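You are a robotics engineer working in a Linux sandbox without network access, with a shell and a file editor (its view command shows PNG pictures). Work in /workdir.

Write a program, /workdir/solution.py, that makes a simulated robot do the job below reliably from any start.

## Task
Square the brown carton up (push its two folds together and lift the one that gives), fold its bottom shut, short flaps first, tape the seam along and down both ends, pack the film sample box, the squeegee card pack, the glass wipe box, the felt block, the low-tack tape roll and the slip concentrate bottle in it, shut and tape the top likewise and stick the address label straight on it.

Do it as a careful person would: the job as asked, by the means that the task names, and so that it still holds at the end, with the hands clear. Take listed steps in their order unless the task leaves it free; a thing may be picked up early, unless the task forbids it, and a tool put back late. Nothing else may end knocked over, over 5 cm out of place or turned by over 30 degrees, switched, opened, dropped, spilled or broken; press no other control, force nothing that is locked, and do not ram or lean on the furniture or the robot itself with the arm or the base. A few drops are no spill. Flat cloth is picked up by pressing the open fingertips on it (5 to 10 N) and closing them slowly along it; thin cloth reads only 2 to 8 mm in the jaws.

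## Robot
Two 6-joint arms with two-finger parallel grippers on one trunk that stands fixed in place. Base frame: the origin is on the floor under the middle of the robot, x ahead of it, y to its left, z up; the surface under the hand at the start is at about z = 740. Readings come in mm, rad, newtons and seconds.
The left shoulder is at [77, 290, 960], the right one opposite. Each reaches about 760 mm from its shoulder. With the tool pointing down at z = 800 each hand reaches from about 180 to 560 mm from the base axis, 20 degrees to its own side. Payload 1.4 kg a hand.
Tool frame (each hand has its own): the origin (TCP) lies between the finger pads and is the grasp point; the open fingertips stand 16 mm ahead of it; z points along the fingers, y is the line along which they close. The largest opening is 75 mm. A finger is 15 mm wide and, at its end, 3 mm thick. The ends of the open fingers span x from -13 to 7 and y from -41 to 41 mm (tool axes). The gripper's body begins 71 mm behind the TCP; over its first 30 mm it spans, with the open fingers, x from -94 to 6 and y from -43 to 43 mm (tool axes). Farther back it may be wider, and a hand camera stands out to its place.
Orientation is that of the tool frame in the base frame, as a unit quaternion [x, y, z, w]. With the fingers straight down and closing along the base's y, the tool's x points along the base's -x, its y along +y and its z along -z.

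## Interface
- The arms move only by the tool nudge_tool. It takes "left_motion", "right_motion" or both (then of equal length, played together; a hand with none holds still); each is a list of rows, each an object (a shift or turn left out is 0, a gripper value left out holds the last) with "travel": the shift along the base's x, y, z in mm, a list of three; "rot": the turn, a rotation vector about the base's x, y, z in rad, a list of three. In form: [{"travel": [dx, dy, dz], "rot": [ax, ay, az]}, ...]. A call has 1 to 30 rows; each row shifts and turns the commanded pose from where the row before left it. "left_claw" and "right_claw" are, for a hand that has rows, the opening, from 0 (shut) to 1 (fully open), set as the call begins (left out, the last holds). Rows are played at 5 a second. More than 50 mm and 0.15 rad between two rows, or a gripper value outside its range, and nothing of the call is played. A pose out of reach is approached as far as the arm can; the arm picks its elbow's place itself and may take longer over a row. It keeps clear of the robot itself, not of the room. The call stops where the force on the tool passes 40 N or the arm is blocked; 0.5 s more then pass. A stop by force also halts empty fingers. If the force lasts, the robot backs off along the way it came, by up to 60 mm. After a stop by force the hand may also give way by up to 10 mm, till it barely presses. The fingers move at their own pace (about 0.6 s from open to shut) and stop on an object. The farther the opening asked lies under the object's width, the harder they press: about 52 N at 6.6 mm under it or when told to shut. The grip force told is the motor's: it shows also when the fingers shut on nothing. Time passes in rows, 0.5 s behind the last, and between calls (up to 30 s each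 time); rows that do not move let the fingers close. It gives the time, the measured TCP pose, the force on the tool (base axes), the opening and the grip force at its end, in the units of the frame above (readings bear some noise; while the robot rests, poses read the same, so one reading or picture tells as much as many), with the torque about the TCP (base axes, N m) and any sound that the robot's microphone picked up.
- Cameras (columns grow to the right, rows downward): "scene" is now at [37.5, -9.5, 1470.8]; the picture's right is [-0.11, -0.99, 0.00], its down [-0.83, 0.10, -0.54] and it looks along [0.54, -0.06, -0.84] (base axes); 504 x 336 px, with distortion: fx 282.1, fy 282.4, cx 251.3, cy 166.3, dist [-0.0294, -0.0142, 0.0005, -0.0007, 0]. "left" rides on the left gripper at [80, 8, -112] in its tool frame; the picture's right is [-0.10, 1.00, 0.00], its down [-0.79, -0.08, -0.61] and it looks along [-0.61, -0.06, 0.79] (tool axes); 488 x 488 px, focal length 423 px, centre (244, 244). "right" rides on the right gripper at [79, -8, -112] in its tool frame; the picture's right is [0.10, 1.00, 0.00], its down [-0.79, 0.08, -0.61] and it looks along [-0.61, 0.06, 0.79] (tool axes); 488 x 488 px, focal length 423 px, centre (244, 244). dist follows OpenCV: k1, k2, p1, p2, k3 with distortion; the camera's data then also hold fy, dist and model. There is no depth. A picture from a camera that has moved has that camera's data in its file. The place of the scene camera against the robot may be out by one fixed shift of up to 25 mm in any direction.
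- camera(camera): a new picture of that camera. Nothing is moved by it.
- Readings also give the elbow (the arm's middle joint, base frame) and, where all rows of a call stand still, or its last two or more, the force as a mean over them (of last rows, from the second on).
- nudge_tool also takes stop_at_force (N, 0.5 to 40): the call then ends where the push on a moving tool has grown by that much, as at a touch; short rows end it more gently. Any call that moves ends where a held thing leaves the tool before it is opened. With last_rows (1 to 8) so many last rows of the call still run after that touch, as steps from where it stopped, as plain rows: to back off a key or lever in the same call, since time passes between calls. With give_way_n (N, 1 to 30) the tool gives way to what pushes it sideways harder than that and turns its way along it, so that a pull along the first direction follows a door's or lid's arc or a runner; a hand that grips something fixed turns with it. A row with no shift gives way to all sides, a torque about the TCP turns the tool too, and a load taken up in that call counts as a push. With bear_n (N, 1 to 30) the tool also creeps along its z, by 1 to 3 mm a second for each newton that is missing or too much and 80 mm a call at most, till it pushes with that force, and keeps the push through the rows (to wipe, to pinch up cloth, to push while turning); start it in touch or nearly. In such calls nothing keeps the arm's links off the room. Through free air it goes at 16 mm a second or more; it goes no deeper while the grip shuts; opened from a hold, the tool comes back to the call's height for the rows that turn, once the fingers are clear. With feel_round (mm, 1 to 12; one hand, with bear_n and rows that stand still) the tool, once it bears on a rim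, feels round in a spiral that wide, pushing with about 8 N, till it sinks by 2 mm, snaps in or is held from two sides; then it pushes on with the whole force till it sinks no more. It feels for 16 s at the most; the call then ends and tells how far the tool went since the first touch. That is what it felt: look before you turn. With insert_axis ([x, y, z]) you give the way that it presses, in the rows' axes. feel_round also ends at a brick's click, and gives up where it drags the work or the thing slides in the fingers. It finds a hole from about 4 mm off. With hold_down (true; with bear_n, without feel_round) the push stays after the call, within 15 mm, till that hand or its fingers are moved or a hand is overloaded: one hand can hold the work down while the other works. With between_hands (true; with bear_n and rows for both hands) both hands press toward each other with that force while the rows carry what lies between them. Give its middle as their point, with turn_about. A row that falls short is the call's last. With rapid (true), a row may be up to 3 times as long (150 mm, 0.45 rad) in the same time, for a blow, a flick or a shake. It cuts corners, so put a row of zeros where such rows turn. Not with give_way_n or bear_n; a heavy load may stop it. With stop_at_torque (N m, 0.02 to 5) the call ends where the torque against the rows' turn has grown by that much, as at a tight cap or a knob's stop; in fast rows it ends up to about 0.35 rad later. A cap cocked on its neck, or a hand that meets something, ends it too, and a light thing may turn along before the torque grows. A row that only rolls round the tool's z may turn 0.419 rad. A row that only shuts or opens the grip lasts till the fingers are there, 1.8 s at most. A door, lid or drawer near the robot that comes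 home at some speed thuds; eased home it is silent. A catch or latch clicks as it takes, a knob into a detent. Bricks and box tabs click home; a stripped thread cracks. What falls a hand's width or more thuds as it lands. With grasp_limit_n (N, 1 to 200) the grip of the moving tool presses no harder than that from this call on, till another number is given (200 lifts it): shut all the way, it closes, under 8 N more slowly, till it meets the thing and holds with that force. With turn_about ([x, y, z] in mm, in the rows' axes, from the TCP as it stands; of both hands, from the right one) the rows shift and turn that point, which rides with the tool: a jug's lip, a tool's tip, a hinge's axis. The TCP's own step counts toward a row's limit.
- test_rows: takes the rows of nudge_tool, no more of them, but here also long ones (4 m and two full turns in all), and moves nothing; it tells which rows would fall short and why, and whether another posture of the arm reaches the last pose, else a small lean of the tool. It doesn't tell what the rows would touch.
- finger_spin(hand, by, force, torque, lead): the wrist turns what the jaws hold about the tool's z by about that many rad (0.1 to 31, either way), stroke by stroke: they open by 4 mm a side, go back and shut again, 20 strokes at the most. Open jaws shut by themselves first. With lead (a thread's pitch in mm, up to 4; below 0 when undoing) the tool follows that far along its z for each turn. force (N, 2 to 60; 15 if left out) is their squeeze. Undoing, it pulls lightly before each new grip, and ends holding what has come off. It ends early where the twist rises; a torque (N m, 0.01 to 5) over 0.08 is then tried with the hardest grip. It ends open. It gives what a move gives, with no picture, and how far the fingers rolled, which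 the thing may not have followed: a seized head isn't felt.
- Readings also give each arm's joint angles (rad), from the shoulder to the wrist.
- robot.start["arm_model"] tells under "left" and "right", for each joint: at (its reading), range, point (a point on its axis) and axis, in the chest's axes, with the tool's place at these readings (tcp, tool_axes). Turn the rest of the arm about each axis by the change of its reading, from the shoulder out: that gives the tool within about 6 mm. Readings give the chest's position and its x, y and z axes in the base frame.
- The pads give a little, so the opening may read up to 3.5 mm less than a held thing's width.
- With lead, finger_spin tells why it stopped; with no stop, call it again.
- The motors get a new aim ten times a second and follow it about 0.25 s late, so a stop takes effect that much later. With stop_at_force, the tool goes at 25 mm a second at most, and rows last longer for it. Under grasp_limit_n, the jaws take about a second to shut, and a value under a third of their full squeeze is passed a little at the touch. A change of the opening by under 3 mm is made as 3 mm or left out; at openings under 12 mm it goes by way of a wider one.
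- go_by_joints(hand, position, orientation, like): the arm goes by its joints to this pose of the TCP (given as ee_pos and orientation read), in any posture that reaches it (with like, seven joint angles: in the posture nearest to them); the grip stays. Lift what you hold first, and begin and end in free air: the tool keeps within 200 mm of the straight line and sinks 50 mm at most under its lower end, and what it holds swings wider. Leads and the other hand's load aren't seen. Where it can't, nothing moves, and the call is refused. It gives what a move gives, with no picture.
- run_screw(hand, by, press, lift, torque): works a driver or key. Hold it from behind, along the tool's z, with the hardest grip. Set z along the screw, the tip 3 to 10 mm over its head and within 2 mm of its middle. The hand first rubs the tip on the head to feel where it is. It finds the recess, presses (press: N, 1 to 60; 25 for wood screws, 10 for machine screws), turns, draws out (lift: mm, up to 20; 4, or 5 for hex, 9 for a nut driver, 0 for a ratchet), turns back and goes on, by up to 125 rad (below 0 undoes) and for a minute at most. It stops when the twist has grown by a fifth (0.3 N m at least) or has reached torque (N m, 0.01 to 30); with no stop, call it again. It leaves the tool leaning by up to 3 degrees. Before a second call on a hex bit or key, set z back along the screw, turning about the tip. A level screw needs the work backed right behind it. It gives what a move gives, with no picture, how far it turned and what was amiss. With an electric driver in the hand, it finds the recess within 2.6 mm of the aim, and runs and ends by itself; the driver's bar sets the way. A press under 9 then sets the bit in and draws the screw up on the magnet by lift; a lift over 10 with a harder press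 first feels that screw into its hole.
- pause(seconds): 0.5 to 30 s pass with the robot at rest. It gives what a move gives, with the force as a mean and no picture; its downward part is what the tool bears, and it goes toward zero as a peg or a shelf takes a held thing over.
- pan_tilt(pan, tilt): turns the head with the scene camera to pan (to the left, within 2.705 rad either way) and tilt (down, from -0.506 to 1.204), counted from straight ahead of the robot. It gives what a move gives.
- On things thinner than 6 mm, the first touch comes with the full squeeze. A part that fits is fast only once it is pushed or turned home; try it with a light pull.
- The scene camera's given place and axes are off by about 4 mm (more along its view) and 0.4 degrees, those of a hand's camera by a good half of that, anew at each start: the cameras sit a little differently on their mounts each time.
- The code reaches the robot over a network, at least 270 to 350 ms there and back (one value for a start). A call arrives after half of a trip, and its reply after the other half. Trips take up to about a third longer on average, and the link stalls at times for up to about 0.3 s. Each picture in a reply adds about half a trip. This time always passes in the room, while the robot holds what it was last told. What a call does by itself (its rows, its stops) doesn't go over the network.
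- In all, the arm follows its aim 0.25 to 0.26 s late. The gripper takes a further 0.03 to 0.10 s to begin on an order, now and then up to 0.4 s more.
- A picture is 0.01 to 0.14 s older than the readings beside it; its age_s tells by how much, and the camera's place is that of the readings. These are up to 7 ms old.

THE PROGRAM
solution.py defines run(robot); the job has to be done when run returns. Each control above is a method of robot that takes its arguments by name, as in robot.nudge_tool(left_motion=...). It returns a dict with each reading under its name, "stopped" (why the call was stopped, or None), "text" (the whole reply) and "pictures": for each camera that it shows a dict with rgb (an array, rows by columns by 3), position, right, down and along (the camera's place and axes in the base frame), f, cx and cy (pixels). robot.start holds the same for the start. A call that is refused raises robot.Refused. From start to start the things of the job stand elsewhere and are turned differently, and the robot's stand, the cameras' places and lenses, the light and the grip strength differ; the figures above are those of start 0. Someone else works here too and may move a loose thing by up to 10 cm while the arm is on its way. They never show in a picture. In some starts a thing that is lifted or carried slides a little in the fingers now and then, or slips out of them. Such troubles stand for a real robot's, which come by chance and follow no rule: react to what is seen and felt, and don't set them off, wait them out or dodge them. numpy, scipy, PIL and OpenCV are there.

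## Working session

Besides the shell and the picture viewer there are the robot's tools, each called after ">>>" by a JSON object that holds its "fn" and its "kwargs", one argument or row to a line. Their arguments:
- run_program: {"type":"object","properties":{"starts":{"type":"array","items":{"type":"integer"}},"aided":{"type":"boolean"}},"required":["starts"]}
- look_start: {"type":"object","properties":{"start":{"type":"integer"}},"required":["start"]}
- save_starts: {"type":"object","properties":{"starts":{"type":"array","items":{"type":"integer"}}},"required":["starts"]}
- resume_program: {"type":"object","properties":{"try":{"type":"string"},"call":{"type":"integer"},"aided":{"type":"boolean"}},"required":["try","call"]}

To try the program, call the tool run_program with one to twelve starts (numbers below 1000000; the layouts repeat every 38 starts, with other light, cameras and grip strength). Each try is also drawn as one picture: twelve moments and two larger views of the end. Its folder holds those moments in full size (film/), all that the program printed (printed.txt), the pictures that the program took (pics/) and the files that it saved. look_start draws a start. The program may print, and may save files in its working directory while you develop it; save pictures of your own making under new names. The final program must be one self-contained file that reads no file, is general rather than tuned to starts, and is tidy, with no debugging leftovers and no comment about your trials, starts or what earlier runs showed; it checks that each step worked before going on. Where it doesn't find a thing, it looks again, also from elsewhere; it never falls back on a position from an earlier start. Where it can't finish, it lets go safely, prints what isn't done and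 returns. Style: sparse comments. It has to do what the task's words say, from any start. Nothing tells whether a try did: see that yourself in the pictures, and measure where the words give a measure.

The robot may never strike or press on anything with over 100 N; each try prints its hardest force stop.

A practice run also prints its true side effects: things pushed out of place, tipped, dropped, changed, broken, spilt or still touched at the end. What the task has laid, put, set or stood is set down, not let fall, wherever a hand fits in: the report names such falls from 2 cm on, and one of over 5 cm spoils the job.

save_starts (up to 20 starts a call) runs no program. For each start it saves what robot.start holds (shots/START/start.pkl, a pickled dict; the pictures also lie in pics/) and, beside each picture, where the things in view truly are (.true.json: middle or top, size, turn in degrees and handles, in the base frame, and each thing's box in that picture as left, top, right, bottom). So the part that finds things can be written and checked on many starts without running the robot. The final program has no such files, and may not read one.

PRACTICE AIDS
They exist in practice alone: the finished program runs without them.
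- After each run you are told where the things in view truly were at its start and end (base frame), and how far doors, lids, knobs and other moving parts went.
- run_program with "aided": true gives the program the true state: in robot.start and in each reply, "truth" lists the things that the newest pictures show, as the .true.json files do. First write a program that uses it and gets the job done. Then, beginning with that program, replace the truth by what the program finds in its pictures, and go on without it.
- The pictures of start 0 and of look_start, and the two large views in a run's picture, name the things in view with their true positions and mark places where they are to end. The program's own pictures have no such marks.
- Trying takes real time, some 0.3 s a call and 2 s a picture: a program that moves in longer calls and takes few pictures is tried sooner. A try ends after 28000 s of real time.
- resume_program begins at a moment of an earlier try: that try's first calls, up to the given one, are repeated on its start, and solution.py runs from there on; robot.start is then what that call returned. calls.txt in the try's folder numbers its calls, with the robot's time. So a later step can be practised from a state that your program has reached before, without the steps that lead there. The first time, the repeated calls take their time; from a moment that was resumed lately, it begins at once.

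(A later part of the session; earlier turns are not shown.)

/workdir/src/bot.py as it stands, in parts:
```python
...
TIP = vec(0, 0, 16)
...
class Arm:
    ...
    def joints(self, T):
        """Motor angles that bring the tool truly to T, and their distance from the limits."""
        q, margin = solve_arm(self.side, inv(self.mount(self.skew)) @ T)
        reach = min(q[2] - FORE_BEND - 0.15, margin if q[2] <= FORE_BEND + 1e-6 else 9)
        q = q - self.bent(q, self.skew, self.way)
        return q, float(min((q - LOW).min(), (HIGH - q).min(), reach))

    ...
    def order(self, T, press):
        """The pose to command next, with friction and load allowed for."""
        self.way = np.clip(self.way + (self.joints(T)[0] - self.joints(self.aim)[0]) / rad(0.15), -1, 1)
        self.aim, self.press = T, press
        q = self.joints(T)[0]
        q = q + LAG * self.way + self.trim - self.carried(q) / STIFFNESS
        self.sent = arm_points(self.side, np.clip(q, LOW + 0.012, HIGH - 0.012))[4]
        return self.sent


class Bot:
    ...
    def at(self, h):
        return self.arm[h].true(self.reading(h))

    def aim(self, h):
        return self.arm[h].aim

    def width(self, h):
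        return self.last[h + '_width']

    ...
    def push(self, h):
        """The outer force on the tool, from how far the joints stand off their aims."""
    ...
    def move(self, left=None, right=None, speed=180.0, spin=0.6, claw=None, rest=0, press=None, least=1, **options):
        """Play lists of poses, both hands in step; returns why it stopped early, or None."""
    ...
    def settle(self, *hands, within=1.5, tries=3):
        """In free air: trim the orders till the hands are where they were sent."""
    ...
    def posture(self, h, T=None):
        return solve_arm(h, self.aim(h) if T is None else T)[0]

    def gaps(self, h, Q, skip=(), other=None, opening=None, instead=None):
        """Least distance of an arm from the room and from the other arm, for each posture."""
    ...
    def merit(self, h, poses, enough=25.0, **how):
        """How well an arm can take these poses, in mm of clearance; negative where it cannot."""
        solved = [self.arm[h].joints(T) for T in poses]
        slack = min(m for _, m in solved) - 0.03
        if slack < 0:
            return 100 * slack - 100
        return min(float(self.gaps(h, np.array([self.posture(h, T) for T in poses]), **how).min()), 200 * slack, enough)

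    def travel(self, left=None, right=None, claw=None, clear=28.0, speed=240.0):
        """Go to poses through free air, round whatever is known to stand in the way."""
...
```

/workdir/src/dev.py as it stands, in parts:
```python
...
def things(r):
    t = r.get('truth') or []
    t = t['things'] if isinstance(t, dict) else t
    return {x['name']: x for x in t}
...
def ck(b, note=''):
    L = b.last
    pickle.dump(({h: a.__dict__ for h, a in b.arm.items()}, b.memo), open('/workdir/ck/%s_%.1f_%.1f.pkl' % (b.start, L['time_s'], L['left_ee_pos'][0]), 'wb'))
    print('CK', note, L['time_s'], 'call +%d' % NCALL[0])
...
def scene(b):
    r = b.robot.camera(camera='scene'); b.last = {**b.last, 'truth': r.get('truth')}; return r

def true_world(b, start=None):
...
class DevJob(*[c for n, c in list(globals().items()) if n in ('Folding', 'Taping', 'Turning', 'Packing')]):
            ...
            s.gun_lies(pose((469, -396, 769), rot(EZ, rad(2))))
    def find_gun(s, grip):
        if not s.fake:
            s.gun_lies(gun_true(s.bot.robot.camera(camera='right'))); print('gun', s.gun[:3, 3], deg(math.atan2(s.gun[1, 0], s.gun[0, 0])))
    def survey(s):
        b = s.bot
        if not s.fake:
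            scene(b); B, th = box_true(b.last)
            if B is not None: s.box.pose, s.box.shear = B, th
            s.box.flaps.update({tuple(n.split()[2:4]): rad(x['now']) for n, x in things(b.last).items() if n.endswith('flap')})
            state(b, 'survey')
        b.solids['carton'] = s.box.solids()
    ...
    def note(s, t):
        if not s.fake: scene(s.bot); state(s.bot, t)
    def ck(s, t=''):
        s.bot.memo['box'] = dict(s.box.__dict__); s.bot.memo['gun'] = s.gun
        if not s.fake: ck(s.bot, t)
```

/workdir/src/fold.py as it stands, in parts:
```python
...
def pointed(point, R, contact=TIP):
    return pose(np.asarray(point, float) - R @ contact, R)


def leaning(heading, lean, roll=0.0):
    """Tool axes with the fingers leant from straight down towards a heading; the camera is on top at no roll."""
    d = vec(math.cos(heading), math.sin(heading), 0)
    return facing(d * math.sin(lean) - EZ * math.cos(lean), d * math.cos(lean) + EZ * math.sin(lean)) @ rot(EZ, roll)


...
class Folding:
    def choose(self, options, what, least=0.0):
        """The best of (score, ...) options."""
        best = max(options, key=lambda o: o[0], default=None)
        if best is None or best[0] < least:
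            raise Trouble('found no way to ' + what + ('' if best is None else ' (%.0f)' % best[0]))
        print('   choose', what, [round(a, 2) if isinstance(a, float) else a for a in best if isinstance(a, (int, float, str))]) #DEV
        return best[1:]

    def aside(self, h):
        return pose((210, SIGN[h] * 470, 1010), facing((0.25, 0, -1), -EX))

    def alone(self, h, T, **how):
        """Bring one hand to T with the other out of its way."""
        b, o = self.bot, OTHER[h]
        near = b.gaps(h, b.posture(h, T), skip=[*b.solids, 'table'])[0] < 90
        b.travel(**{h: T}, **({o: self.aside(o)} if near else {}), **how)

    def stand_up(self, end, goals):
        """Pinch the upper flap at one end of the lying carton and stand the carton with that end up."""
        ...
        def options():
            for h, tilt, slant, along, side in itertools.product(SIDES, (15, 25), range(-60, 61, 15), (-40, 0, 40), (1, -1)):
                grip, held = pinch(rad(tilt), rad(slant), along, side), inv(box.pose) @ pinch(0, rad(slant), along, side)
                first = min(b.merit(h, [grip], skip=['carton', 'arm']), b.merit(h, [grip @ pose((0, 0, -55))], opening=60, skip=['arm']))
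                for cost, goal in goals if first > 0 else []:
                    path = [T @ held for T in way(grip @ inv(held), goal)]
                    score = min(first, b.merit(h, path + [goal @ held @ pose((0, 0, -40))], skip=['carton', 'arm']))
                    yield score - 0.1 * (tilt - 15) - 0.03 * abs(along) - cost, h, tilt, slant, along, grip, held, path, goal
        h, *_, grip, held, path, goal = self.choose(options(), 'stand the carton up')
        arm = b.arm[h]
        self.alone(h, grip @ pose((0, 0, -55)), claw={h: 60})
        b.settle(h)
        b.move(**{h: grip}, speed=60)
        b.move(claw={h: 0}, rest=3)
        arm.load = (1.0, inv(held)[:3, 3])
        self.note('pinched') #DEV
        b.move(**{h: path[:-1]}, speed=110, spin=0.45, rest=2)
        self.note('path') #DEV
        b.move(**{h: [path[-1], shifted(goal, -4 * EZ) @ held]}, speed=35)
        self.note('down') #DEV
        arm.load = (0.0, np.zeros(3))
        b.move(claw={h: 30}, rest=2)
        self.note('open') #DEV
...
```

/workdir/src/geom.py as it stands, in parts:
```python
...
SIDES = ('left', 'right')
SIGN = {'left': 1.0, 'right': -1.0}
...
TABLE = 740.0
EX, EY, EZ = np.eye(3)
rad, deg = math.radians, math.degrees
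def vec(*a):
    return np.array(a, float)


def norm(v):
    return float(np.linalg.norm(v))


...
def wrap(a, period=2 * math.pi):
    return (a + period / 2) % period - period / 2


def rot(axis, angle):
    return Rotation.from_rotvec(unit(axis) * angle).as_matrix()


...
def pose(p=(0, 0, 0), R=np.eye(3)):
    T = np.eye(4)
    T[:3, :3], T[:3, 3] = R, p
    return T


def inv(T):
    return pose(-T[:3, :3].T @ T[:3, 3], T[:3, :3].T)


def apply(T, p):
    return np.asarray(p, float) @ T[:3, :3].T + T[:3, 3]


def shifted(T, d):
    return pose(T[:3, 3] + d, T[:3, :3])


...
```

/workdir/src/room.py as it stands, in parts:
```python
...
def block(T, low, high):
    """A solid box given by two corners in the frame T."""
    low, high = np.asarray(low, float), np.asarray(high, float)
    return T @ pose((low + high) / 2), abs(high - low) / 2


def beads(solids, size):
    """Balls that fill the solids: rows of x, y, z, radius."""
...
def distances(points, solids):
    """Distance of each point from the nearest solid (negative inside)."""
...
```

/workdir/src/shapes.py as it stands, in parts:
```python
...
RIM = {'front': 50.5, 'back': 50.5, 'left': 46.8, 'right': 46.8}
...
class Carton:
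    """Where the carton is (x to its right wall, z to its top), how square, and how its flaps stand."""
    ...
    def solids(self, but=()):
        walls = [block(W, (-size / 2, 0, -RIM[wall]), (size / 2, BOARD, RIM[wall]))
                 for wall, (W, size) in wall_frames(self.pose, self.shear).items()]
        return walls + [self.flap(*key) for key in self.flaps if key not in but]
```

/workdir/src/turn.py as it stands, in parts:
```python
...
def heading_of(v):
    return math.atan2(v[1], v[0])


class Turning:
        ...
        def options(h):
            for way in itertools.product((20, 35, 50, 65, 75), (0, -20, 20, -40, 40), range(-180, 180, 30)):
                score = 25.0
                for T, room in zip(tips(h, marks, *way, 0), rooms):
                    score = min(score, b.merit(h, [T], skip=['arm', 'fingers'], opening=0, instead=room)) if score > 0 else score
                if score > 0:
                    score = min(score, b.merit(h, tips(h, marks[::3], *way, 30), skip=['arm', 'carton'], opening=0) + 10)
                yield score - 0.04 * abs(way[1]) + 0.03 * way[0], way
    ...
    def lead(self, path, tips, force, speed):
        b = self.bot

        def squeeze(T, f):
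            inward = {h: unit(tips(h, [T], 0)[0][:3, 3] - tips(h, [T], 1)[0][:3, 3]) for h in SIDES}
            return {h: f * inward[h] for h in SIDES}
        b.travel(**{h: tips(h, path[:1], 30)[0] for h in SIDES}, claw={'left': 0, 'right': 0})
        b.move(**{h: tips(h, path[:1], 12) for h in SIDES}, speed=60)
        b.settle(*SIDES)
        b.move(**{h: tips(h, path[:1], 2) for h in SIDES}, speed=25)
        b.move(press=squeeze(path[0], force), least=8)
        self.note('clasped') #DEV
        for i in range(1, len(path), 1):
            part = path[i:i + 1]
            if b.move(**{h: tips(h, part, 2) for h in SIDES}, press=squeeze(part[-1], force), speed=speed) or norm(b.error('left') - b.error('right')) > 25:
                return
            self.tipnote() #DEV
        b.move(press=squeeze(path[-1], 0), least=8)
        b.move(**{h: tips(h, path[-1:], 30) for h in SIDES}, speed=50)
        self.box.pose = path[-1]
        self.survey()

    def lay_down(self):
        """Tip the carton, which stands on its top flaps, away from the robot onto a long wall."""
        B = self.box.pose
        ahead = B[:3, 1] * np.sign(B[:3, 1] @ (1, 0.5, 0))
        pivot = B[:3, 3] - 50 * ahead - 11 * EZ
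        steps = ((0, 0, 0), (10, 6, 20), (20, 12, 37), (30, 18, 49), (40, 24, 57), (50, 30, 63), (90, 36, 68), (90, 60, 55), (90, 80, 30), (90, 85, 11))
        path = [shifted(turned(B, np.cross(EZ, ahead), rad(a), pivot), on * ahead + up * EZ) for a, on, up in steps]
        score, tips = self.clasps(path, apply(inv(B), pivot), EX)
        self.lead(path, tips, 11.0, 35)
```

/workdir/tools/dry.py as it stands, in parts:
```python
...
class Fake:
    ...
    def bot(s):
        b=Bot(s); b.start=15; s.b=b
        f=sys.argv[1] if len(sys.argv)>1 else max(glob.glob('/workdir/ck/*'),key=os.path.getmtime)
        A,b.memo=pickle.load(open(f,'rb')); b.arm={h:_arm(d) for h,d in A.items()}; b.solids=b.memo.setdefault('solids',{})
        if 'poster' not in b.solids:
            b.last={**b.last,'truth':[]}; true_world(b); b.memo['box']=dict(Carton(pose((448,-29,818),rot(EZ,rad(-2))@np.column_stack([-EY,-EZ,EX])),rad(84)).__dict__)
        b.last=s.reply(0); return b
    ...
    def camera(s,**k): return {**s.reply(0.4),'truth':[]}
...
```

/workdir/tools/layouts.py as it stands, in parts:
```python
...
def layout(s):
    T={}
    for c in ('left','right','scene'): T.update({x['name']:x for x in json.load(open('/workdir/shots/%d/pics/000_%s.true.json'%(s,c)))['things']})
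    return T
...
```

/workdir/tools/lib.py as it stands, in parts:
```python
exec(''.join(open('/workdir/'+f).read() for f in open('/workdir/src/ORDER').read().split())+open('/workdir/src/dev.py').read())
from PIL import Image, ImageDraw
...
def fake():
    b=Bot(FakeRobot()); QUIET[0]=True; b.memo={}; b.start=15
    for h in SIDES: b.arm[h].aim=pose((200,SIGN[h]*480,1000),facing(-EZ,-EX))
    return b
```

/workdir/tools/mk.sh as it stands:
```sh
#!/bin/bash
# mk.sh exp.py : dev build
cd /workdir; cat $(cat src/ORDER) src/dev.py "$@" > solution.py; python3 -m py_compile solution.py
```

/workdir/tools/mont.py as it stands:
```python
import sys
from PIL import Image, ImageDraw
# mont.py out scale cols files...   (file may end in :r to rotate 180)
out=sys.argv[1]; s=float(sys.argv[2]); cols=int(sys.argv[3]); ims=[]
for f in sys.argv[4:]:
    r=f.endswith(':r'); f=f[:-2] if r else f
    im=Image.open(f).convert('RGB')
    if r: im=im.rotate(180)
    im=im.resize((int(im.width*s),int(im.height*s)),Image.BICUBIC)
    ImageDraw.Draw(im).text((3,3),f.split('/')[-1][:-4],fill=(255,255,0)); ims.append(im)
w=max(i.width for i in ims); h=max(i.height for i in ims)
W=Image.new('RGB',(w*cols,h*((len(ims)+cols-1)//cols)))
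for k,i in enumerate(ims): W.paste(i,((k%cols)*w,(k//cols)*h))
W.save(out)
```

```bash
cd /workdir
python3 - <<'E'
s=open('src/fold.py').read()
s=s.replace("""        h, *_, grip, held, path, goal = self.choose(options(), 'stand the carton up')
        arm = b.arm[h]
        self.alone(h, grip @ pose((0, 0, -55)), claw={h: 60})
        b.settle(h)
        b.move(**{h: grip}, speed=60)
        b.move(claw={h: 0}, rest=3)
""","""        h, tilt, _, _, grip, held, path, goal = self.choose(options(), 'stand the carton up')
        arm = b.arm[h]
        astride = shifted(grip, -0.9 * tilt * EZ)
        self.alone(h, astride @ pose((0, 0, -55)), claw={h: 60})
        b.settle(h)
        b.move(**{h: astride}, speed=60)
        b.move(**{h: grip}, claw={h: 0}, least=3, rest=2)
""")
open('src/fold.py','w').write(s)
s=open('src/turn.py').read()
s=s.replace("""        for i in range(1, len(path), 1):
            part = path[i:i + 1]""","""        for i in range(1, len(path), 2):
            part = path[i:i + 2]""")
s=s.replace("pivot = B[:3, 3] - 50 * ahead - 11 * EZ","pivot = B[:3, 3] - 50 * ahead - 5 * EZ")
s=s.replace("(50, 30, 63), (90, 36, 68), (90, 60, 55), (90, 80, 30), (90, 85, 11))","(55, 30, 62), (65, 55, 50), (75, 75, 28), (90, 85, 5))")
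open('src/turn.py','w').write(s)
E
cat > exp/i2.py <<'E'
def run(robot):
    j=DevJob(robot,15); b=j.bot
    goals=[(0.1*math.hypot(x-390,y-40)+0.3*abs(a-140),pose((x,y,740+54),rot(EZ,rad(a+f)))) for x,y in ((390,40),(410,20),(430,0),(420,50)) for a in (140,130,120) for f in (0,180)]
    j.stand_up('top',goals); j.ck('upright')
E
tools/mk.sh exp/i2.py; python3 tools/dry.py ck/15_417.1*
```

```text
   choose stand the carton up [22.37, 'right', 25, -15, 0]
dry: 9 calls, 25 s sim, 8.2 s cpu
```

>>> {"fn": "resume_program", "kwargs": {
  "try": "runs/045_start15",
  "call": 245,
  "aided": true
}}

```text
start 15: the program ran to its end; ended at 457 s after 18 calls; force stops 0; side effects: none; picture: runs/046_start15/film.png
truly, at the start (base frame, mm): brown carton middle [445.0, 35.0, 742.0], turned -90.0 degrees; film sample box middle [599.0, 401.0, 758.0], turned -113.0 degrees; brown carton inside top [400.0, 35.0, 818.0], turned -90.0 degrees; squeegee card pack middle [481.0, 327.0, 749.0], turned 11.0 degrees; glass wipe box middle [629.0, 127.0, 754.0], turned 49.0 degrees; felt block middle [365.0, 252.0, 752.0], turned 155.0 degrees; low-tack tape roll middle [314.0, 398.0, 749.0], turned 112.0 degrees; slip concentrate bottle middle [697.0, 279.0, 775.0], turned -142.0 degrees; brown carton left bottom flap middle [360.0, 70.0, 748.0], turned to 0.0 degrees (shut 90.0, open 0.0); brown carton back bottom flap middle [356.0, -115.0, 751.0], turned to 0.0 degrees (shut 90.0, open 0.0); brown carton front bottom flap middle [356.0, 35.0, 742.0], turned to 0.0 degrees (shut 90.0, open 0.0); brown carton left wall middle [445.0, 70.0, 748.0], turned to 2.0 degrees (shut 90.0, open 0.0); brown carton back wall middle [445.0, -115.0, 751.0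], turned to 178.0 degrees (shut 90.0, open 0.0); brown carton left top flap middle [530.0, 70.0, 748.0], turned to 0.0 degrees (shut 90.0, open 0.0); brown carton front top flap middle [534.0, 35.0, 742.0], turned to 0.0 degrees (shut 90.0, open 0.0); brown carton back top flap middle [534.0, -115.0, 751.0], turned to 0.0 degrees (shut 90.0, open 0.0)
truly, at the end (base frame, mm): brown carton middle [333.0, -23.0, 792.0], turned 140.0 degrees; film sample box middle [599.0, 401.0, 758.0], turned -113.0 degrees; brown carton inside top [382.0, 35.0, 748.0], turned 140.0 degrees; squeegee card pack middle [481.0, 327.0, 749.0], turned 11.0 degrees; glass wipe box middle [629.0, 127.0, 754.0], turned 49.0 degrees; felt block middle [365.0, 252.0, 752.0], turned 155.0 degrees; low-tack tape roll middle [314.0, 398.0, 749.0], turned 112.0 degrees; slip concentrate bottle middle [697.0, 279.0, 775.0], turned -142.0 degrees; address label middle [630.0, -285.0, 815.0], turned -90.0 degrees; brown carton front top flap middle [331.0, -25.0, 881.0], turned to -3.3 degrees (shut 90.0, open 0.0); brown carton right top flap middle [294.0, 109.0, 877.0], turned to -0.0 degrees (shut 90.0, open 0.0); brown carton left top flap middle [465.0, -34.0, 877.0], turned to 1.0 degrees (shut 90.0, open 0.0); brown carton back top flap middle [427.0, 97.0, 881.0], turned to 1.2 degrees (shut 90.0, open 0.0); brown carton right wall middle [295.0, 110.0, 792.0], turned to 87.4 degrees (shut 90.0, open 0.0); brown carton left wall middle [465.0, -35.0, 792.0], turned to 87.4 degrees (shut 90.0, open 0.0); brown carton front bottom flap middle [358.0, 6.0, 742.0], turned to 90.3 degrees (shut 90.0, open 0.0)
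truly, parts that move: brown carton left bottom flap turns from 90 (shut) to 0 (open) degrees: 0 at the start, 0 to 95.8 on the way, 92.9 at the end; brown carton back bottom flap turns from 90 (shut) to 0 (open) degrees: 0 at the start, 0 to 90.4 on the way, 90.3 at the end; brown carton front bottom flap turns from 90 (shut) to 0 (open) degrees: 0 at the start, 0 to 90.4 on the way, 90.3 at the end; brown carton left wall turns from 90 (shut) to 0 (open) degrees: 2 at the start, 2 to 87.5 on the way, 87.4 at the end; brown carton back wall turns from 90 (shut) to 0 (open) degrees: 178 at the start, 92.6 to 178 on the way, 92.6 at the end; brown carton left top flap turns from 90 (shut) to 0 (open) degrees: 0 at the start, 0 to 1.1 on the way, 1 at the end; brown carton front top flap turns from 90 (shut) to 0 (open) degrees: 0 at the start, -8.1 to 1.5 on the way, -3.3 at the end; brown carton back top flap turns from 90 (shut) to 0 (open) degrees: 0 at the start, 0 to 1.3 on the way, 1.2 at the end
survey 417s box 440,-17,818 yaw-48 z-0.75,-0.66,-0.00 sh87  | l e-5,2,-1 F2,-2,-1 r e3,1,10 F-1,-1,1 
   choose stand the carton up [22.37, 'right', 25, -15, 0]
pinched 438s box 429,-27,828 yaw-48 z-0.73,-0.65,0.24 sh87 Ft-8 | l e-2,-1,-1 F0,1,-1 r e6,4,14 F-1,-1,4 
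path 450s box 397,57,837 yaw140 z0.04,0.07,1.00 sh87 Fb90 Lb93 Ft-4 | l e-2,-1,0 F0,1,0 r e-4,-1,14 F0,0,0 
down 452s box 381,40,799 yaw140 z0.05,0.07,1.00 sh87 Fb90 Lb93 Rb91 Ft-4 | l e-2,-1,0 F0,1,0 r e-3,1,10 F0,0,-2 
open 454s box 379,37,792 yaw140 sh87 Fb90 Lb92 Ft-3 | l e-2,-1,0 F0,1,0 r e-4,0,10 F0,0,-2 
survey 456s box 379,37,792 yaw140 sh87 Fb90 Ft-3 | l e-3,-1,0 F0,1,0 r e-4,-3,9 F0,0,-2 
CK upright 456.2 call +18
```

```bash
cd /workdir
python3 - <<'E'
s=open('src/bot.py').read()
s=s.replace("""        self.way = np.clip(self.way + (self.joints(T)[0] - self.joints(self.aim)[0]) / rad(0.15), -1, 1)
""","""        step = self.joints(T)[0] - self.joints(self.aim)[0]
        self.way = np.clip(self.way + step / rad(0.15), -1, 1)
        self.trim = self.trim * np.exp(-abs(step) / 0.12)
""")
open('src/bot.py','w').write(s)
E
cat tools/layouts.py; cat > /tmp/s5.py <<'E'
exec(open('/workdir/tools/layouts.py').read().split("if __name__")[0])
b=fake()
names=['film sample box','squeegee card pack','glass wipe box','felt block','low-tack tape roll','slip concentrate bottle']
bad=[];cnt={}
for s in range(38):
    L=layout(s); line=''
    for n in names:
        if n not in L: line+=' ?'; continue
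        x=L[n]; c=vec(*x['centre']); yaw=rad(x['yaw']); rnd=n in names[4:]
        best={}
        for h in SIDES:
            r=c[:2]-(60,300*SIGN[h]); rh=math.atan2(r[1],r[0]); ok=[]
            for lean in (0,20,32,42):
              for hd in ([rh,rh+.5,rh-.5] if rnd else [yaw,yaw+math.pi]):
                for al in ((0,) if rnd else (0,-0.3*x['size'][0])):
                    R=leaning(hd,rad(lean),math.pi); p=vec(c[0],c[1],max(746,c[2]+x['size'][2]/2-22))+al*vec(math.cos(hd),math.sin(hd),0)
                    T=pointed(p,R)
                    m=min(b.arm[h].joints(U)[1] for U in (T,T@pose((0,0,-45)),shifted(T,25*EZ)))
                    if m>0.05: ok.append(lean)
            best[h]=min(ok,default=None)
        k=('L%d'%best['left'] if best['left'] is not None else 'R%d'%best['right'] if best['right'] is not None else 'XX')
        cnt[k]=cnt.get(k,0)+1
        if k[0]!='L':
            r=c[:2]-(60,300); bad.append((s,n.split()[-2][:4],k,int(c[0]),int(c[1]),int(norm(r)),int(deg(wrap(yaw-math.atan2(r[1],r[0]),math.pi)))))
print(cnt)
for x in bad: print(*x,end='; ')
E
python3 /tmp/s5.py
```

```text
exec(open('/workdir/tools/lib.py').read())
def layout(s):
    T={}
    for c in ('left','right','scene'): T.update({x['name']:x for x in json.load(open('/workdir/shots/%d/pics/000_%s.true.json'%(s,c)))['things']})
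    return T
if __name__=='__main__':
    ims=[]; k=0.2
    COL={'film':(0,0,255),'sque':(255,120,0),'glas':(0,150,150),'felt':(120,70,20),'low-':(200,200,0),'slip':(0,160,0),'red ':(255,0,0),'addr':(90,90,90)}
    for s in range(38):
        T=layout(s); im=np.full((140,250,3),255,np.uint8)
        px=lambda P: np.round(np.c_[(600-P[:,1])*k,(850-P[:,0])*k]*16).astype(np.int32)
        def poly(F,a,b,c,d,col,fill=True):
            p=px(apply(F,[(a,c,0),(b,c,0),(b,d,0),(a,d,0)]))
            cv2.fillPoly(im,[p],col,cv2.LINE_AA,4) if fill else cv2.polylines(im,[p],True,col,1,cv2.LINE_AA,4)
        for n,x in T.items():
            if 'yaw' not in x or 'centre' not in x: continue
            F=pose(x['centre'],rot(EZ,rad(x['yaw'])))
            if n=='brown carton': poly(F,-110,260,-126,126,(225,200,160))
            else: a,b=x['size'][0]/2,x['size'][1]/2; poly(F,-a,a,-b,b,COL[n[:4]])
        poly(pose((440,-70,0),rot(EZ,rad(138))),-113,113,-78,78,(0,0,0),False)
        for y in (300,-300): cv2.circle(im,(int((600-y)*k),int(790*k)),int(470*k),(190,190,190),1)
        cv2.putText(im,str(s),(2,12),0,0.45,(0,0,0)); im[-1]=0; im[:,-1]=0; ims.append(im)
    tile(ims,6,'/workdir/v/a.png')
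{'L32': 17, 'L0': 145, 'R42': 3, 'L20': 35, 'XX': 17, 'R20': 1, 'L42': 6, 'R32': 1}
0 felt R42 645 -32 672 -84; 1 felt XX 608 197 557 -74; 1 tape XX 727 193 675 52; 2 card XX 663 71 645 -87; 4 card XX 639 43 633 87; 7 samp R20 547 -60 605 -76; 15 wipe XX 629 127 594 65; 16 samp XX 720 128 682 -66; 17 samp XX 692 448 649 49; 19 samp XX 585 459 548 87; 21 samp R42 598 140 561 76; 22 wipe XX 663 -108 728 -71; 22 felt XX 665 152 622 80; 24 card R42 575 98 553 84; 25 samp XX 717 -64 751 -80; 27 samp XX 667 -156 759 -45; 27 tape XX 686 46 675 80; 29 wipe R32 623 -14 644 66; 30 samp XX 680 161 635 -81; 34 wipe XX 701 103 670 -58; 36 wipe XX 652 49 643 74; 37 card XX 639 230 583 67; 
```

```bash
cd /workdir; cat > /tmp/s6.py <<'E'
exec(open('/workdir/tools/lib.py').read())
b=fake(); b.solids={}
for z in (745,760,776):
  for roll in (180,150,120,90,0):
    o=[]
    for lean in (30,40,45,50,55,60,65):
        R=leaning(0,rad(lean),rad(roll)); r=450
        while b.arm['left'].joints(pointed((60+r,300,z+20),R))[1]>0.05: r+=5
        T=pointed((60+r-10,300,z),R)
        o.append('%d:%d(%d)'%(lean,r,b.gaps('left',b.posture('left',T),skip=['arm','fingers'],opening=0)[0]))
    print(z,roll,*o)
E
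python3 /tmp/s6.py
cat > exp/j1.py <<'E'
def run(robot):
    j=DevJob(robot,15); b=j.bot; h='left'
    def where(n):
        if j.fake: return
        scene(b); x=things(b.last).get(n); print('   ',x and (x['centre'],x['yaw'],x['tilt']),apply(b.at(h),TIP).round(),b.push(h).round())
    for n,top,lean,roll,w,f,d in (('glass wipe box',(629,127,768),42,180,0,4,(-30,40,0)),('glass wipe box',None,55,120,0,4,(-30,40,0)),('film sample box',(599,401,776),42,180,20,4,(-40,20,0))):
        if top is None: top=vec(*things(b.last)[n]['centre'][:2],768) if not j.fake else (600,167,768)
        T=pointed(top,leaning(math.atan2(top[1]-300,top[0]-60),rad(lean),rad(roll)))
        b.solids.pop(n,None)
        j.alone(h,shifted(T,30*EZ),claw={h:w}); b.settle(h)
        b.move(left=shifted(T,3*EZ),speed=30); b.move(press={h:-f*EZ},least=3); where(n)
        b.move(left=shifted(T,vec(*d)+3*EZ),speed=40); where(n)
        b.move(press={h:0*EZ},least=2); b.move(left=shifted(b.aim(h),30*EZ)); where(n)
E
python3 - <<'E'
s=open('/workdir/tools/dry.py').read()
s=s.replace("""        A,b.memo=pickle""","""        if f=='start':
            b.memo={}; b.solids=b.memo['solids']={}; b.last={**b.last,'truth':[]}; true_world(b); b.memo['box']=dict(Carton(pose((445,-40,746),np.column_stack([-EY,-EZ,EX])),rad(2)).__dict__); return b
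        A,b.memo=pickle""")
open('/workdir/tools/dry.py','w').write(s)
E
tools/mk.sh exp/j1.py; python3 tools/dry.py start
```

```text
745 180 30:625(50) 40:665(33) 45:685(19) 50:705(6) 55:720(-7) 60:735(-21) 65:750(-35)
745 150 30:630(47) 40:670(38) 45:690(25) 50:710(12) 55:725(-1) 60:740(-14) 65:750(-28)
745 120 30:640(43) 40:680(35) 45:700(31) 50:715(26) 55:730(20) 60:745(9) 65:755(-2)
745 90 30:660(40) 40:700(31) 45:715(25) 50:730(18) 55:740(10) 60:750(3) 65:760(-4)
745 0 30:450(10) 40:450(-6) 45:450(-14) 50:450(-23) 55:450(-31) 60:450(-40) 65:450(-48)
760 180 30:620(65) 40:665(48) 45:685(34) 50:705(21) 55:720(7) 60:735(-6) 65:750(-20)
760 150 30:625(62) 40:670(53) 45:690(40) 50:705(27) 55:725(13) 60:740(0) 65:750(-13)
760 120 30:640(58) 40:680(50) 45:700(46) 50:715(41) 55:730(35) 60:745(24) 65:755(12)
760 90 30:660(55) 40:700(46) 45:715(40) 50:730(33) 55:745(25) 60:755(18) 65:760(10)
760 0 30:450(25) 40:450(8) 45:450(0) 50:450(-8) 55:450(-16) 60:450(-25) 65:450(-33)
776 180 30:620(81) 40:665(64) 45:685(50) 50:705(37) 55:720(23) 60:735(9) 65:750(-4)
776 150 30:625(78) 40:670(69) 45:690(56) 50:705(43) 55:725(29) 60:740(16) 65:750(2)
776 120 30:640(74) 40:680(66) 45:700(62) 50:715(57) 55:730(51) 60:745(40) 65:755(28)
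776 90 30:660(71) 40:700(62) 45:715(56) 50:730(49) 55:745(41) 60:755(34) 65:765(26)
776 0 30:450(41) 40:450(24) 45:450(16) 50:450(7) 55:450(0) 60:450(-9) 65:450(-17)
dry: 18 calls, 32 s sim, 0.2 s cpu
```

>>> {"fn": "run_program", "kwargs": {
  "starts": [15],
  "aided": true
}}

```text
start 15: the program ran to its end; ended at 43 s after 36 calls; force stops 0; side effects: none; picture: runs/047_start15/film.png
truly, at the start (base frame, mm): brown carton middle [445.0, 35.0, 742.0], turned -90.0 degrees; film sample box middle [599.0, 401.0, 758.0], turned -113.0 degrees; brown carton inside top [400.0, 35.0, 818.0], turned -90.0 degrees; squeegee card pack middle [481.0, 327.0, 749.0], turned 11.0 degrees; glass wipe box middle [629.0, 127.0, 754.0], turned 49.0 degrees; felt block middle [365.0, 252.0, 752.0], turned 155.0 degrees; low-tack tape roll middle [314.0, 398.0, 749.0], turned 112.0 degrees; slip concentrate bottle middle [697.0, 279.0, 775.0], turned -142.0 degrees; brown carton left bottom flap middle [360.0, 70.0, 748.0], turned to 0.0 degrees (shut 90.0, open 0.0); brown carton back bottom flap middle [356.0, -115.0, 751.0], turned to 0.0 degrees (shut 90.0, open 0.0); brown carton front bottom flap middle [356.0, 35.0, 742.0], turned to 0.0 degrees (shut 90.0, open 0.0); brown carton left wall middle [445.0, 70.0, 748.0], turned to 2.0 degrees (shut 90.0, open 0.0); brown carton back wall middle [445.0, -115.0, 751.0], turned to 178.0 degrees (shut 90.0, open 0.0); brown carton left top flap middle [530.0, 70.0, 748.0], turned to 0.0 degrees (shut 90.0, open 0.0); brown carton front top flap middle [534.0, 35.0, 742.0], turned to 0.0 degrees (shut 90.0, open 0.0); brown carton back top flap middle [534.0, -115.0, 751.0], turned to 0.0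 degrees (shut 90.0, open 0.0)
truly, at the end (base frame, mm): brown carton middle [445.0, 35.0, 742.0], turned -90.0 degrees; film sample box middle [569.0, 409.0, 758.0], turned -114.0 degrees; brown carton inside top [400.0, 35.0, 818.0], turned -90.0 degrees; squeegee card pack middle [481.0, 327.0, 749.0], turned 11.0 degrees; glass wipe box middle [637.0, 121.0, 754.0], turned 46.0 degrees; felt block middle [365.0, 252.0, 752.0], turned 155.0 degrees; low-tack tape roll middle [314.0, 398.0, 749.0], turned 112.0 degrees; slip concentrate bottle middle [697.0, 279.0, 775.0], turned -142.0 degrees; brown carton back bottom flap middle [356.0, -115.0, 751.0], turned to 0.0 degrees (shut 90.0, open 0.0); brown carton front bottom flap middle [356.0, 35.0, 742.0], turned to 0.0 degrees (shut 90.0, open 0.0); brown carton left bottom flap middle [360.0, 70.0, 748.0], turned to 0.0 degrees (shut 90.0, open 0.0); brown carton back wall middle [445.0, -115.0, 751.0], turned to 178.0 degrees (shut 90.0, open 0.0); brown carton left wall middle [445.0, 70.0, 748.0], turned to 2.0 degrees (shut 90.0, open 0.0); brown carton left top flap middle [530.0, 70.0, 748.0], turned to 0.0 degrees (shut 90.0, open 0.0); brown carton back top flap middle [534.0, -115.0, 751.0], turned to 0.0 degrees (shut 90.0, open 0.0); brown carton front top flap middle [534.0, 35.0, 742.0], turned to 0.0 degrees (shut 90.0, open 0.0)
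truly, parts that move: brown carton left bottom flap turns from 90 (shut) to 0 (open) degrees: 0 at the start, 0 to 0 on the way, 0 at the end; brown carton back bottom flap turns from 90 (shut) to 0 (open) degrees: 0 at the start, 0 to 0 on the way, 0 at the end; brown carton front bottom flap turns from 90 (shut) to 0 (open) degrees: 0 at the start, 0 to 0 on the way, 0 at the end; brown carton left wall turns from 90 (shut) to 0 (open) degrees: 2 at the start, 2 to 2 on the way, 2 at the end; brown carton back wall turns from 90 (shut) to 0 (open) degrees: 178 at the start, 178 to 178 on the way, 178 at the end; brown carton left top flap turns from 90 (shut) to 0 (open) degrees: 0 at the start, 0 to 0 on the way, 0 at the end; brown carton front top flap turns from 90 (shut) to 0 (open) degrees: 0 at the start, 0 to 0 on the way, 0 at the end; brown carton back top flap turns from 90 (shut) to 0 (open) degrees: 0 at the start, 0 to 0 on the way, 0 at the end
survey 0s box 444,-40,746 yaw-90 z1.00,-0.00,0.00 sh2  | l e0,0,0 F0,0,0 r e0,0,0 F0,0,0 
    ([663.0, 88.0, 754.0], 48.0, 0) [608. 133. 744.] [0. 0. 0.]
    ([663.0, 88.0, 754.0], 48.0, 0) [579. 169. 744.] [ 1. -1. -1.]
    ([663.0, 88.0, 754.0], 48.0, 0) [598. 166. 798.] [ 1. -0. -1.]
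    ([663.0, 88.0, 754.0], 48.0, 0) [663.  87. 770.] [ 1. -1.  3.]
    ([637.0, 121.0, 754.0], 46.0, 0) [633. 124. 771.] [ 1. -1.  3.]
    ([637.0, 121.0, 754.0], 46.0, 0) [630. 125. 796.] [ 0. -1. -0.]
    ([599.0, 401.0, 758.0], -113.0, 0) [596. 401. 779.] [-0.  1.  4.]
    ([569.0, 409.0, 759.0], -114.0, 4) [564. 414. 780.] [ 2. -1.  3.]
    ([569.0, 409.0, 758.0], -114.0, 0) [557. 416. 805.] [ 1. -0. -1.]
```

```bash
cd /workdir
rm -f v/a.png; python3 tools/mont.py v/a.png 1.0 4 $(for s in 0 1 2 3 4 5 6 7 8 9 10 11 12 13 14 16; do echo shots/$s/pics/000_scene.png; done)
```

```text
(no output)
```

View /workdir/v/a.png

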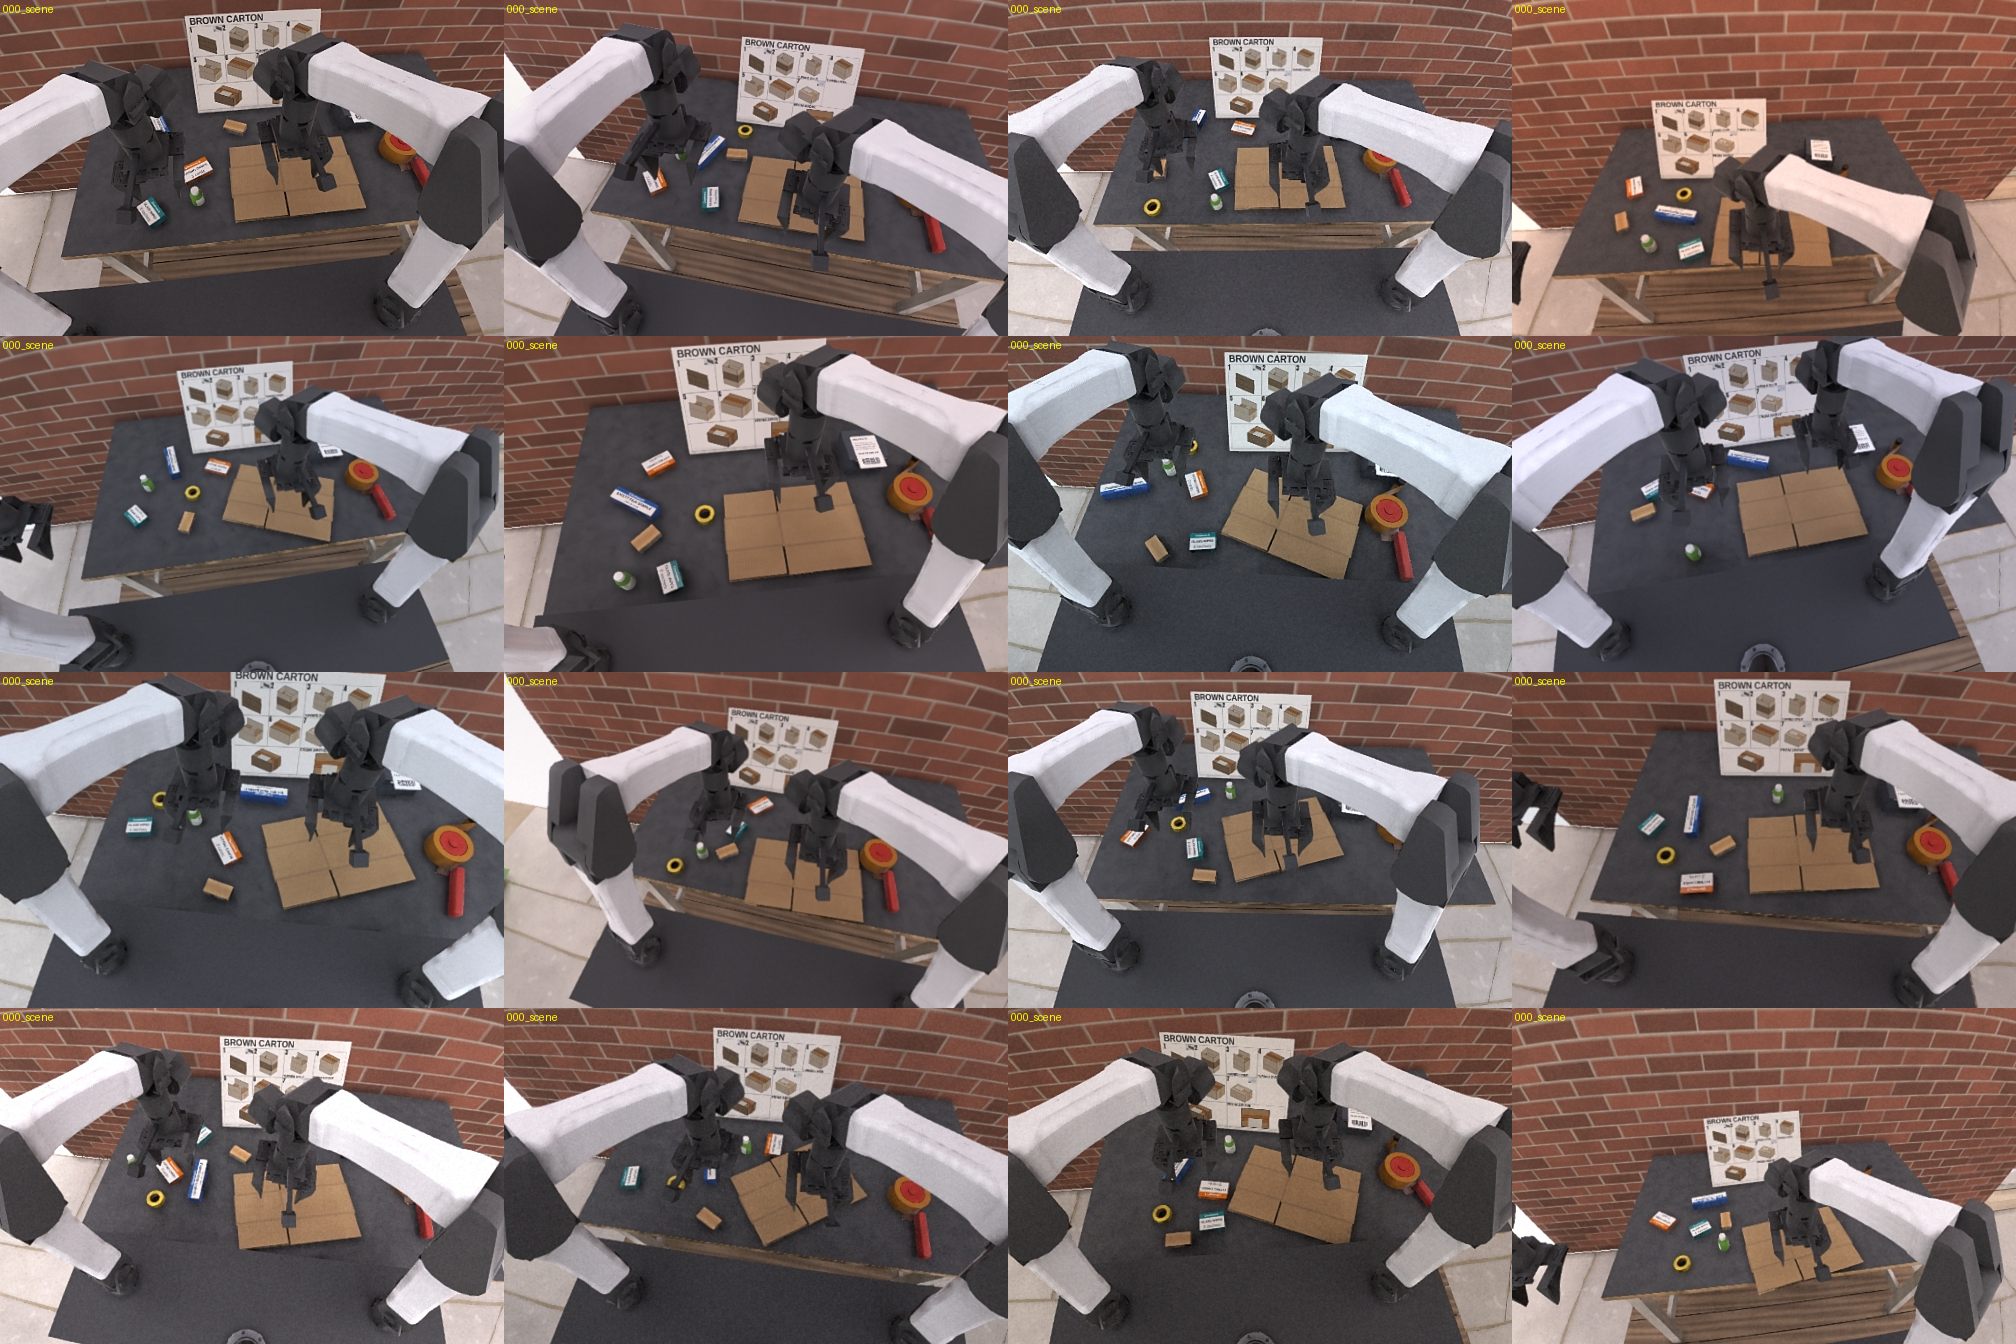

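```bash
cd /workdir; cat > src/pack.py <<'E'


# ---------------------------------------------------------------- packing

class Good:
    """A thing to pack. Its pose is the middle of its underside, x along its long side."""

    def __init__(self, name, size, hue, slot, grip, is_round=False):
        self.name, self.size, self.hue, self.is_round = name, vec(*size), hue, is_round
        self.slot, self.grip = vec(*slot), grip
        self.pose = None

    def solid(self, P=None):
        half = self.size / 2
        return block(self.pose if P is None else P, (-half[0], -half[1], 0), (half[0], half[1], self.size[2]))


def all_goods():
    """In packing order. The slot is on the carton's floor; the grip is lean, place along and height of the fingertips."""
    return [Good('glass wipe box', (70, 48, 28), 185, (70, 21, 0), (35, -8, 8)),
            Good('low-tack tape roll', (52, 52, 19), 52, (74, -31, 0), (40, -2, 7), True),
            Good('squeegee card pack', (88, 54, 18), 22, (-16, 19, 0), (0, 20, 6)),
            Good('film sample box', (140, 36, 36), 220, (-30, -29, 0), (0, 34, 21)),
            Good('felt block', (70, 36, 24), 32, (-2, -28, 36), (0, 4, 8)),
            Good('slip concentrate bottle', (34, 34, 71), 100, (0, 19, 18), (0, 0, 24), True)]


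def grip_on(lean, along, height):
    return pointed((along, 0, height), leaning(0, rad(lean), math.pi))


class Packing:
    def place_good(self, good, P):
        good.pose = P
        self.bot.solids[good.name] = [good.solid()]

    def grips(self, h, good, kinds):
        """Ways to take a good from the table: score, its frame for that grip, and the grip."""
        b = self.bot
        outward = heading_of(good.pose[:3, 3] - (60, SIGN[h] * 300, 0)) - heading_of(good.pose[:3, 0])
        for turn in outward + np.radians([0, 25, -25, 50, -50, 80, -80]) if good.is_round else (0, math.pi):
            P = good.pose @ pose(R=rot(EZ, turn))
            for kind in kinds:
                T, wide = P @ grip_on(*kind), min(good.size[1] + 22, 75)
                score = b.merit(h, [T, self.hover(T), shifted(T, 40 * EZ)], 14, skip=['arm', 'table', good.name], opening=wide)
                yield score - 0.1 * kind[0] - 0.05 * abs(kind[1]) - abs(wrap(turn - outward)), h, P, kind

    def hover(self, T):
        return shifted(T, 45 * EZ - 25 * T[:3, 2])

    def take(self, good, h, P, kind):
        """Grasp and lift a good; False if it has been moved meanwhile or is not in the fingers."""
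        b, arm = self.bot, self.bot.arm[h]
        grip = grip_on(*kind)
        self.alone(h, self.hover(P @ grip), claw={h: min(good.size[1] + 22, 75)})
        b.settle(h, within=2)
        before = good.pose
        self.find_good(good, h)
        if norm(good.pose[:3, 3] - before[:3, 3]) > 15:
            return False
        P = good.pose @ inv(before) @ P
        b.move(**{h: shifted(P @ grip, (good.size[2] + 8 - kind[2]) * EZ)}, speed=80)
        b.settle(h, within=2, tries=2)
        b.move(**{h: P @ grip}, speed=50)
        b.settle(h, within=2.5, tries=1)
        b.move(claw={h: 0}, rest=4, grasp_limit_n=25)
        self.note('gripped w%.1f' % b.width(h)) #DEV
        if abs(b.width(h) - good.size[1] + 1.5) > 5:
            b.move(claw={h: 75}, rest=2)
            b.move(**{h: self.hover(P @ grip)})
            return False
        del b.solids[good.name]
        arm.load = (0.6, np.zeros(3))
        arm.holds = beads([good.solid(inv(grip))], 18)
        return not b.move(**{h: shifted(P @ grip, 40 * EZ)}, speed=90)

    def let_go(self, h, good, P):
        b, arm = self.bot, self.bot.arm[h]
        arm.load, arm.holds = (0.0, np.zeros(3)), np.zeros((0, 4))
        b.move(claw={h: good.size[1] + 8}, rest=2, grasp_limit_n=200)
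        self.place_good(good, P)

    def free_spots(self, good):
        """Places on the table, out of the carton's way, where the left hand can take a good for packing."""
        others = [s for name, group in self.bot.solids.items() if name != good.name for s in group]
        for reach, bearing, turn in itertools.product(range(300, 500, 30), range(-15, 50, 8), (0, 30, -30)):
            spot = vec(60, 300, TABLE) + reach * rot(EZ, rad(bearing)) @ EX
            P = pose(spot, rot(EZ, rad(bearing + turn)))
            points = beads([good.solid(P)], 18)[:, :3]
            room = min(distances(points, others).min() - 35, self.on_table(points), self.off_work(points), 25)
            if room > 0:
                yield room - 0.05 * abs(turn), P

    def shift_good(self, good):
        """Set a good down on a free spot, lying well for packing."""
        b = self.bot
        low = min(good.size[2] / 2, 20)
        kinds = [(lean, along, low) for lean in (0, 20, 32, 42) for along in ([0] if good.size[0] < 80 else [0, -0.25 * good.size[0]])]
        _, P, kind = self.choose(self.grips('left', good, kinds), 'take the ' + good.name)
        grip = grip_on(*kind)

        def spots():
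            for room, Q in sorted(self.free_spots(good), key=lambda o: -o[0])[:40]:
                poses = [Q @ grip, self.hover(Q @ grip), Q @ grip_on(*good.grip), self.hover(Q @ grip_on(*good.grip))]
                yield min(room, b.merit('left', poses, skip=['arm', 'table', good.name], opening=75)), Q
        Q, = self.choose(spots(), 'put the %s down' % good.name)
        if self.take(good, 'left', P, kind):
            b.travel(left=shifted(Q @ grip, 40 * EZ))
            b.move(left=shifted(Q @ grip, 12 * EZ), speed=80)
            b.settle('left', within=2, tries=1)
            b.move(left=Q @ grip, speed=30)
            self.let_go('left', good, Q)
            b.move(left=self.hover(Q @ grip), speed=100)

    def floor(self):
        """Frame on the carton's floor, x along it and away from the left shoulder."""
        B = self.box.pose
        x = B[:3, 0] * np.sign(B[:3, 0] @ (B[:3, 3] - (60, 300, 0)))
        return pose(apply(B, (0, 0, -RIM['left'])), np.column_stack([x, np.cross(EZ, x), EZ]))

    def way_in(self, good, K):
        """Tool poses from above the flaps down to the good's slot, each with the most room."""
        b = self.bot
        lean, along, height = good.grip
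        spot = good.slot + (along, 0, height)
        path = [K @ pointed(spot, leaning(0, rad(lean), math.pi))]
        while apply(path[0], b.arm['left'].holds[:, :3])[:, 2].min() < TABLE + 205:
            def options():
                for dx, dy, tilt in itertools.product((0, -4, 4, -9, 9), (0, -0.25 * spot[1]), (0, -3, 3, 7)):
                    if len(path) > 1 or not tilt:
                        T = K @ pointed(spot + (dx, dy, 22), leaning(0, rad(lean + tilt), math.pi))
                        score = b.merit('left', [T], 18, skip=['arm', *[g.name for g in self.goods]], opening=good.size[1] + 8)
                        yield score - 0.05 * (abs(dx) + abs(tilt)), vec(dx, dy, 22), tilt, T
            score, step, tilt, T = max(options(), key=lambda o: o[0])
            spot, lean = spot + step, lean + tilt
            print('      ', spot, lean, round(score)) if self.fake else 0 #DEV
            path.insert(0, T)
        return path

    def pack(self, good):
        b = self.bot
        for _ in range(6):
            score, h, P, kind = max(self.grips('left', good, [good.grip]), key=lambda o: o[0])
            if score < -3:
                self.shift_good(good)
            elif self.take(good, h, P, kind):
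                break
        self.survey()
        K = self.floor()
        path = self.way_in(good, K)
        b.travel(left=path[0])
        b.move(left=path[1:3], speed=60)
        b.settle('left', within=2)
        b.move(left=path[3:-2], speed=45)
        b.settle('left', within=2.5, tries=1)
        b.move(left=path[-2:], speed=30)
        self.note('in') #DEV
        self.let_go('left', good, K @ pose(good.slot))
        b.move(left=path[-2::-1], speed=80)
        self.survey()

    def on_table(self, points):
        return points[:, 0].min() - 300

    def off_work(self, points):
        return np.linalg.norm(points[:, :2] - (420, 0), axis=1).min() - 215
E
echo "src/geom.py src/cam.py src/room.py src/bot.py src/shapes.py src/fold.py src/tape.py src/turn.py src/pack.py" > src/ORDER
python3 - <<'E'
s=open('/workdir/src/dev.py').read()
s=s.replace("""    def find_gun(s, grip):""","""        s.goods = all_goods()
        for g in s.goods:
            T, half = b.solids[g.name][0]; s.place_good(g, shifted(T, -half[2] * EZ))
    def find_good(s, good, h):
        if s.fake: return
        x = things(s.bot.robot.camera(camera=h)).get(good.name) or things(scene(s.bot)).get(good.name)
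        old = heading_of(good.pose[:3, 0]); yaw = old if good.is_round else old + wrap(rad(x['yaw']) - old, math.pi)
        s.place_good(good, pose((*x['centre'][:2], TABLE), rot(EZ, yaw)))
    def goods_line(s):
        if s.fake: return
        K = s.floor(); o = []
        for g in s.goods:
            x = things(s.bot.last).get(g.name)
            if x and abs(apply(inv(K), x['centre'])[:2]).max() < 110: o.append('%s %s y%d t%d' % (g.name[:4], apply(inv(K), vec(*x['centre']) - (0, 0, g.size[2] / 2)).round().astype(int), deg(wrap(rad(x['yaw']) - heading_of(K[:3, 0]), math.pi)), x['tilt']))
        print('    ', '; '.join(o))
    def find_gun(s, grip):""")
open('/workdir/src/dev.py','w').write(s)
E
cat > exp/k1.py <<'E'
def run(robot):
    j=DevJob(robot,15); b=j.bot
    b.travel(right=j.aside('right'))
    for g in j.goods:
        print(g.name)
        j.pack(g); j.goods_line(); j.ck(g.name)
E
tools/mk.sh exp/k1.py; python3 tools/dry.py ck/15_456.2*
```

```text
glass wipe boxTraceback (most recent call last):
  File "/workdir/tools/dry.py", line 24, in <module>
    F=Fake(); t=time.time(); run(F); print('dry: %d calls, %.0f s sim, %.1f s cpu'%(F.n,F.t,time.time()-t))
                             ~~~^^^
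  File "<string>", line 1371, in run
  File "<string>", line 1148, in pack
  File "<string>", line 1102, in shift_good
  File "<string>", line 676, in choose
Trouble: found no way to take the glass wipe box (-132)
```

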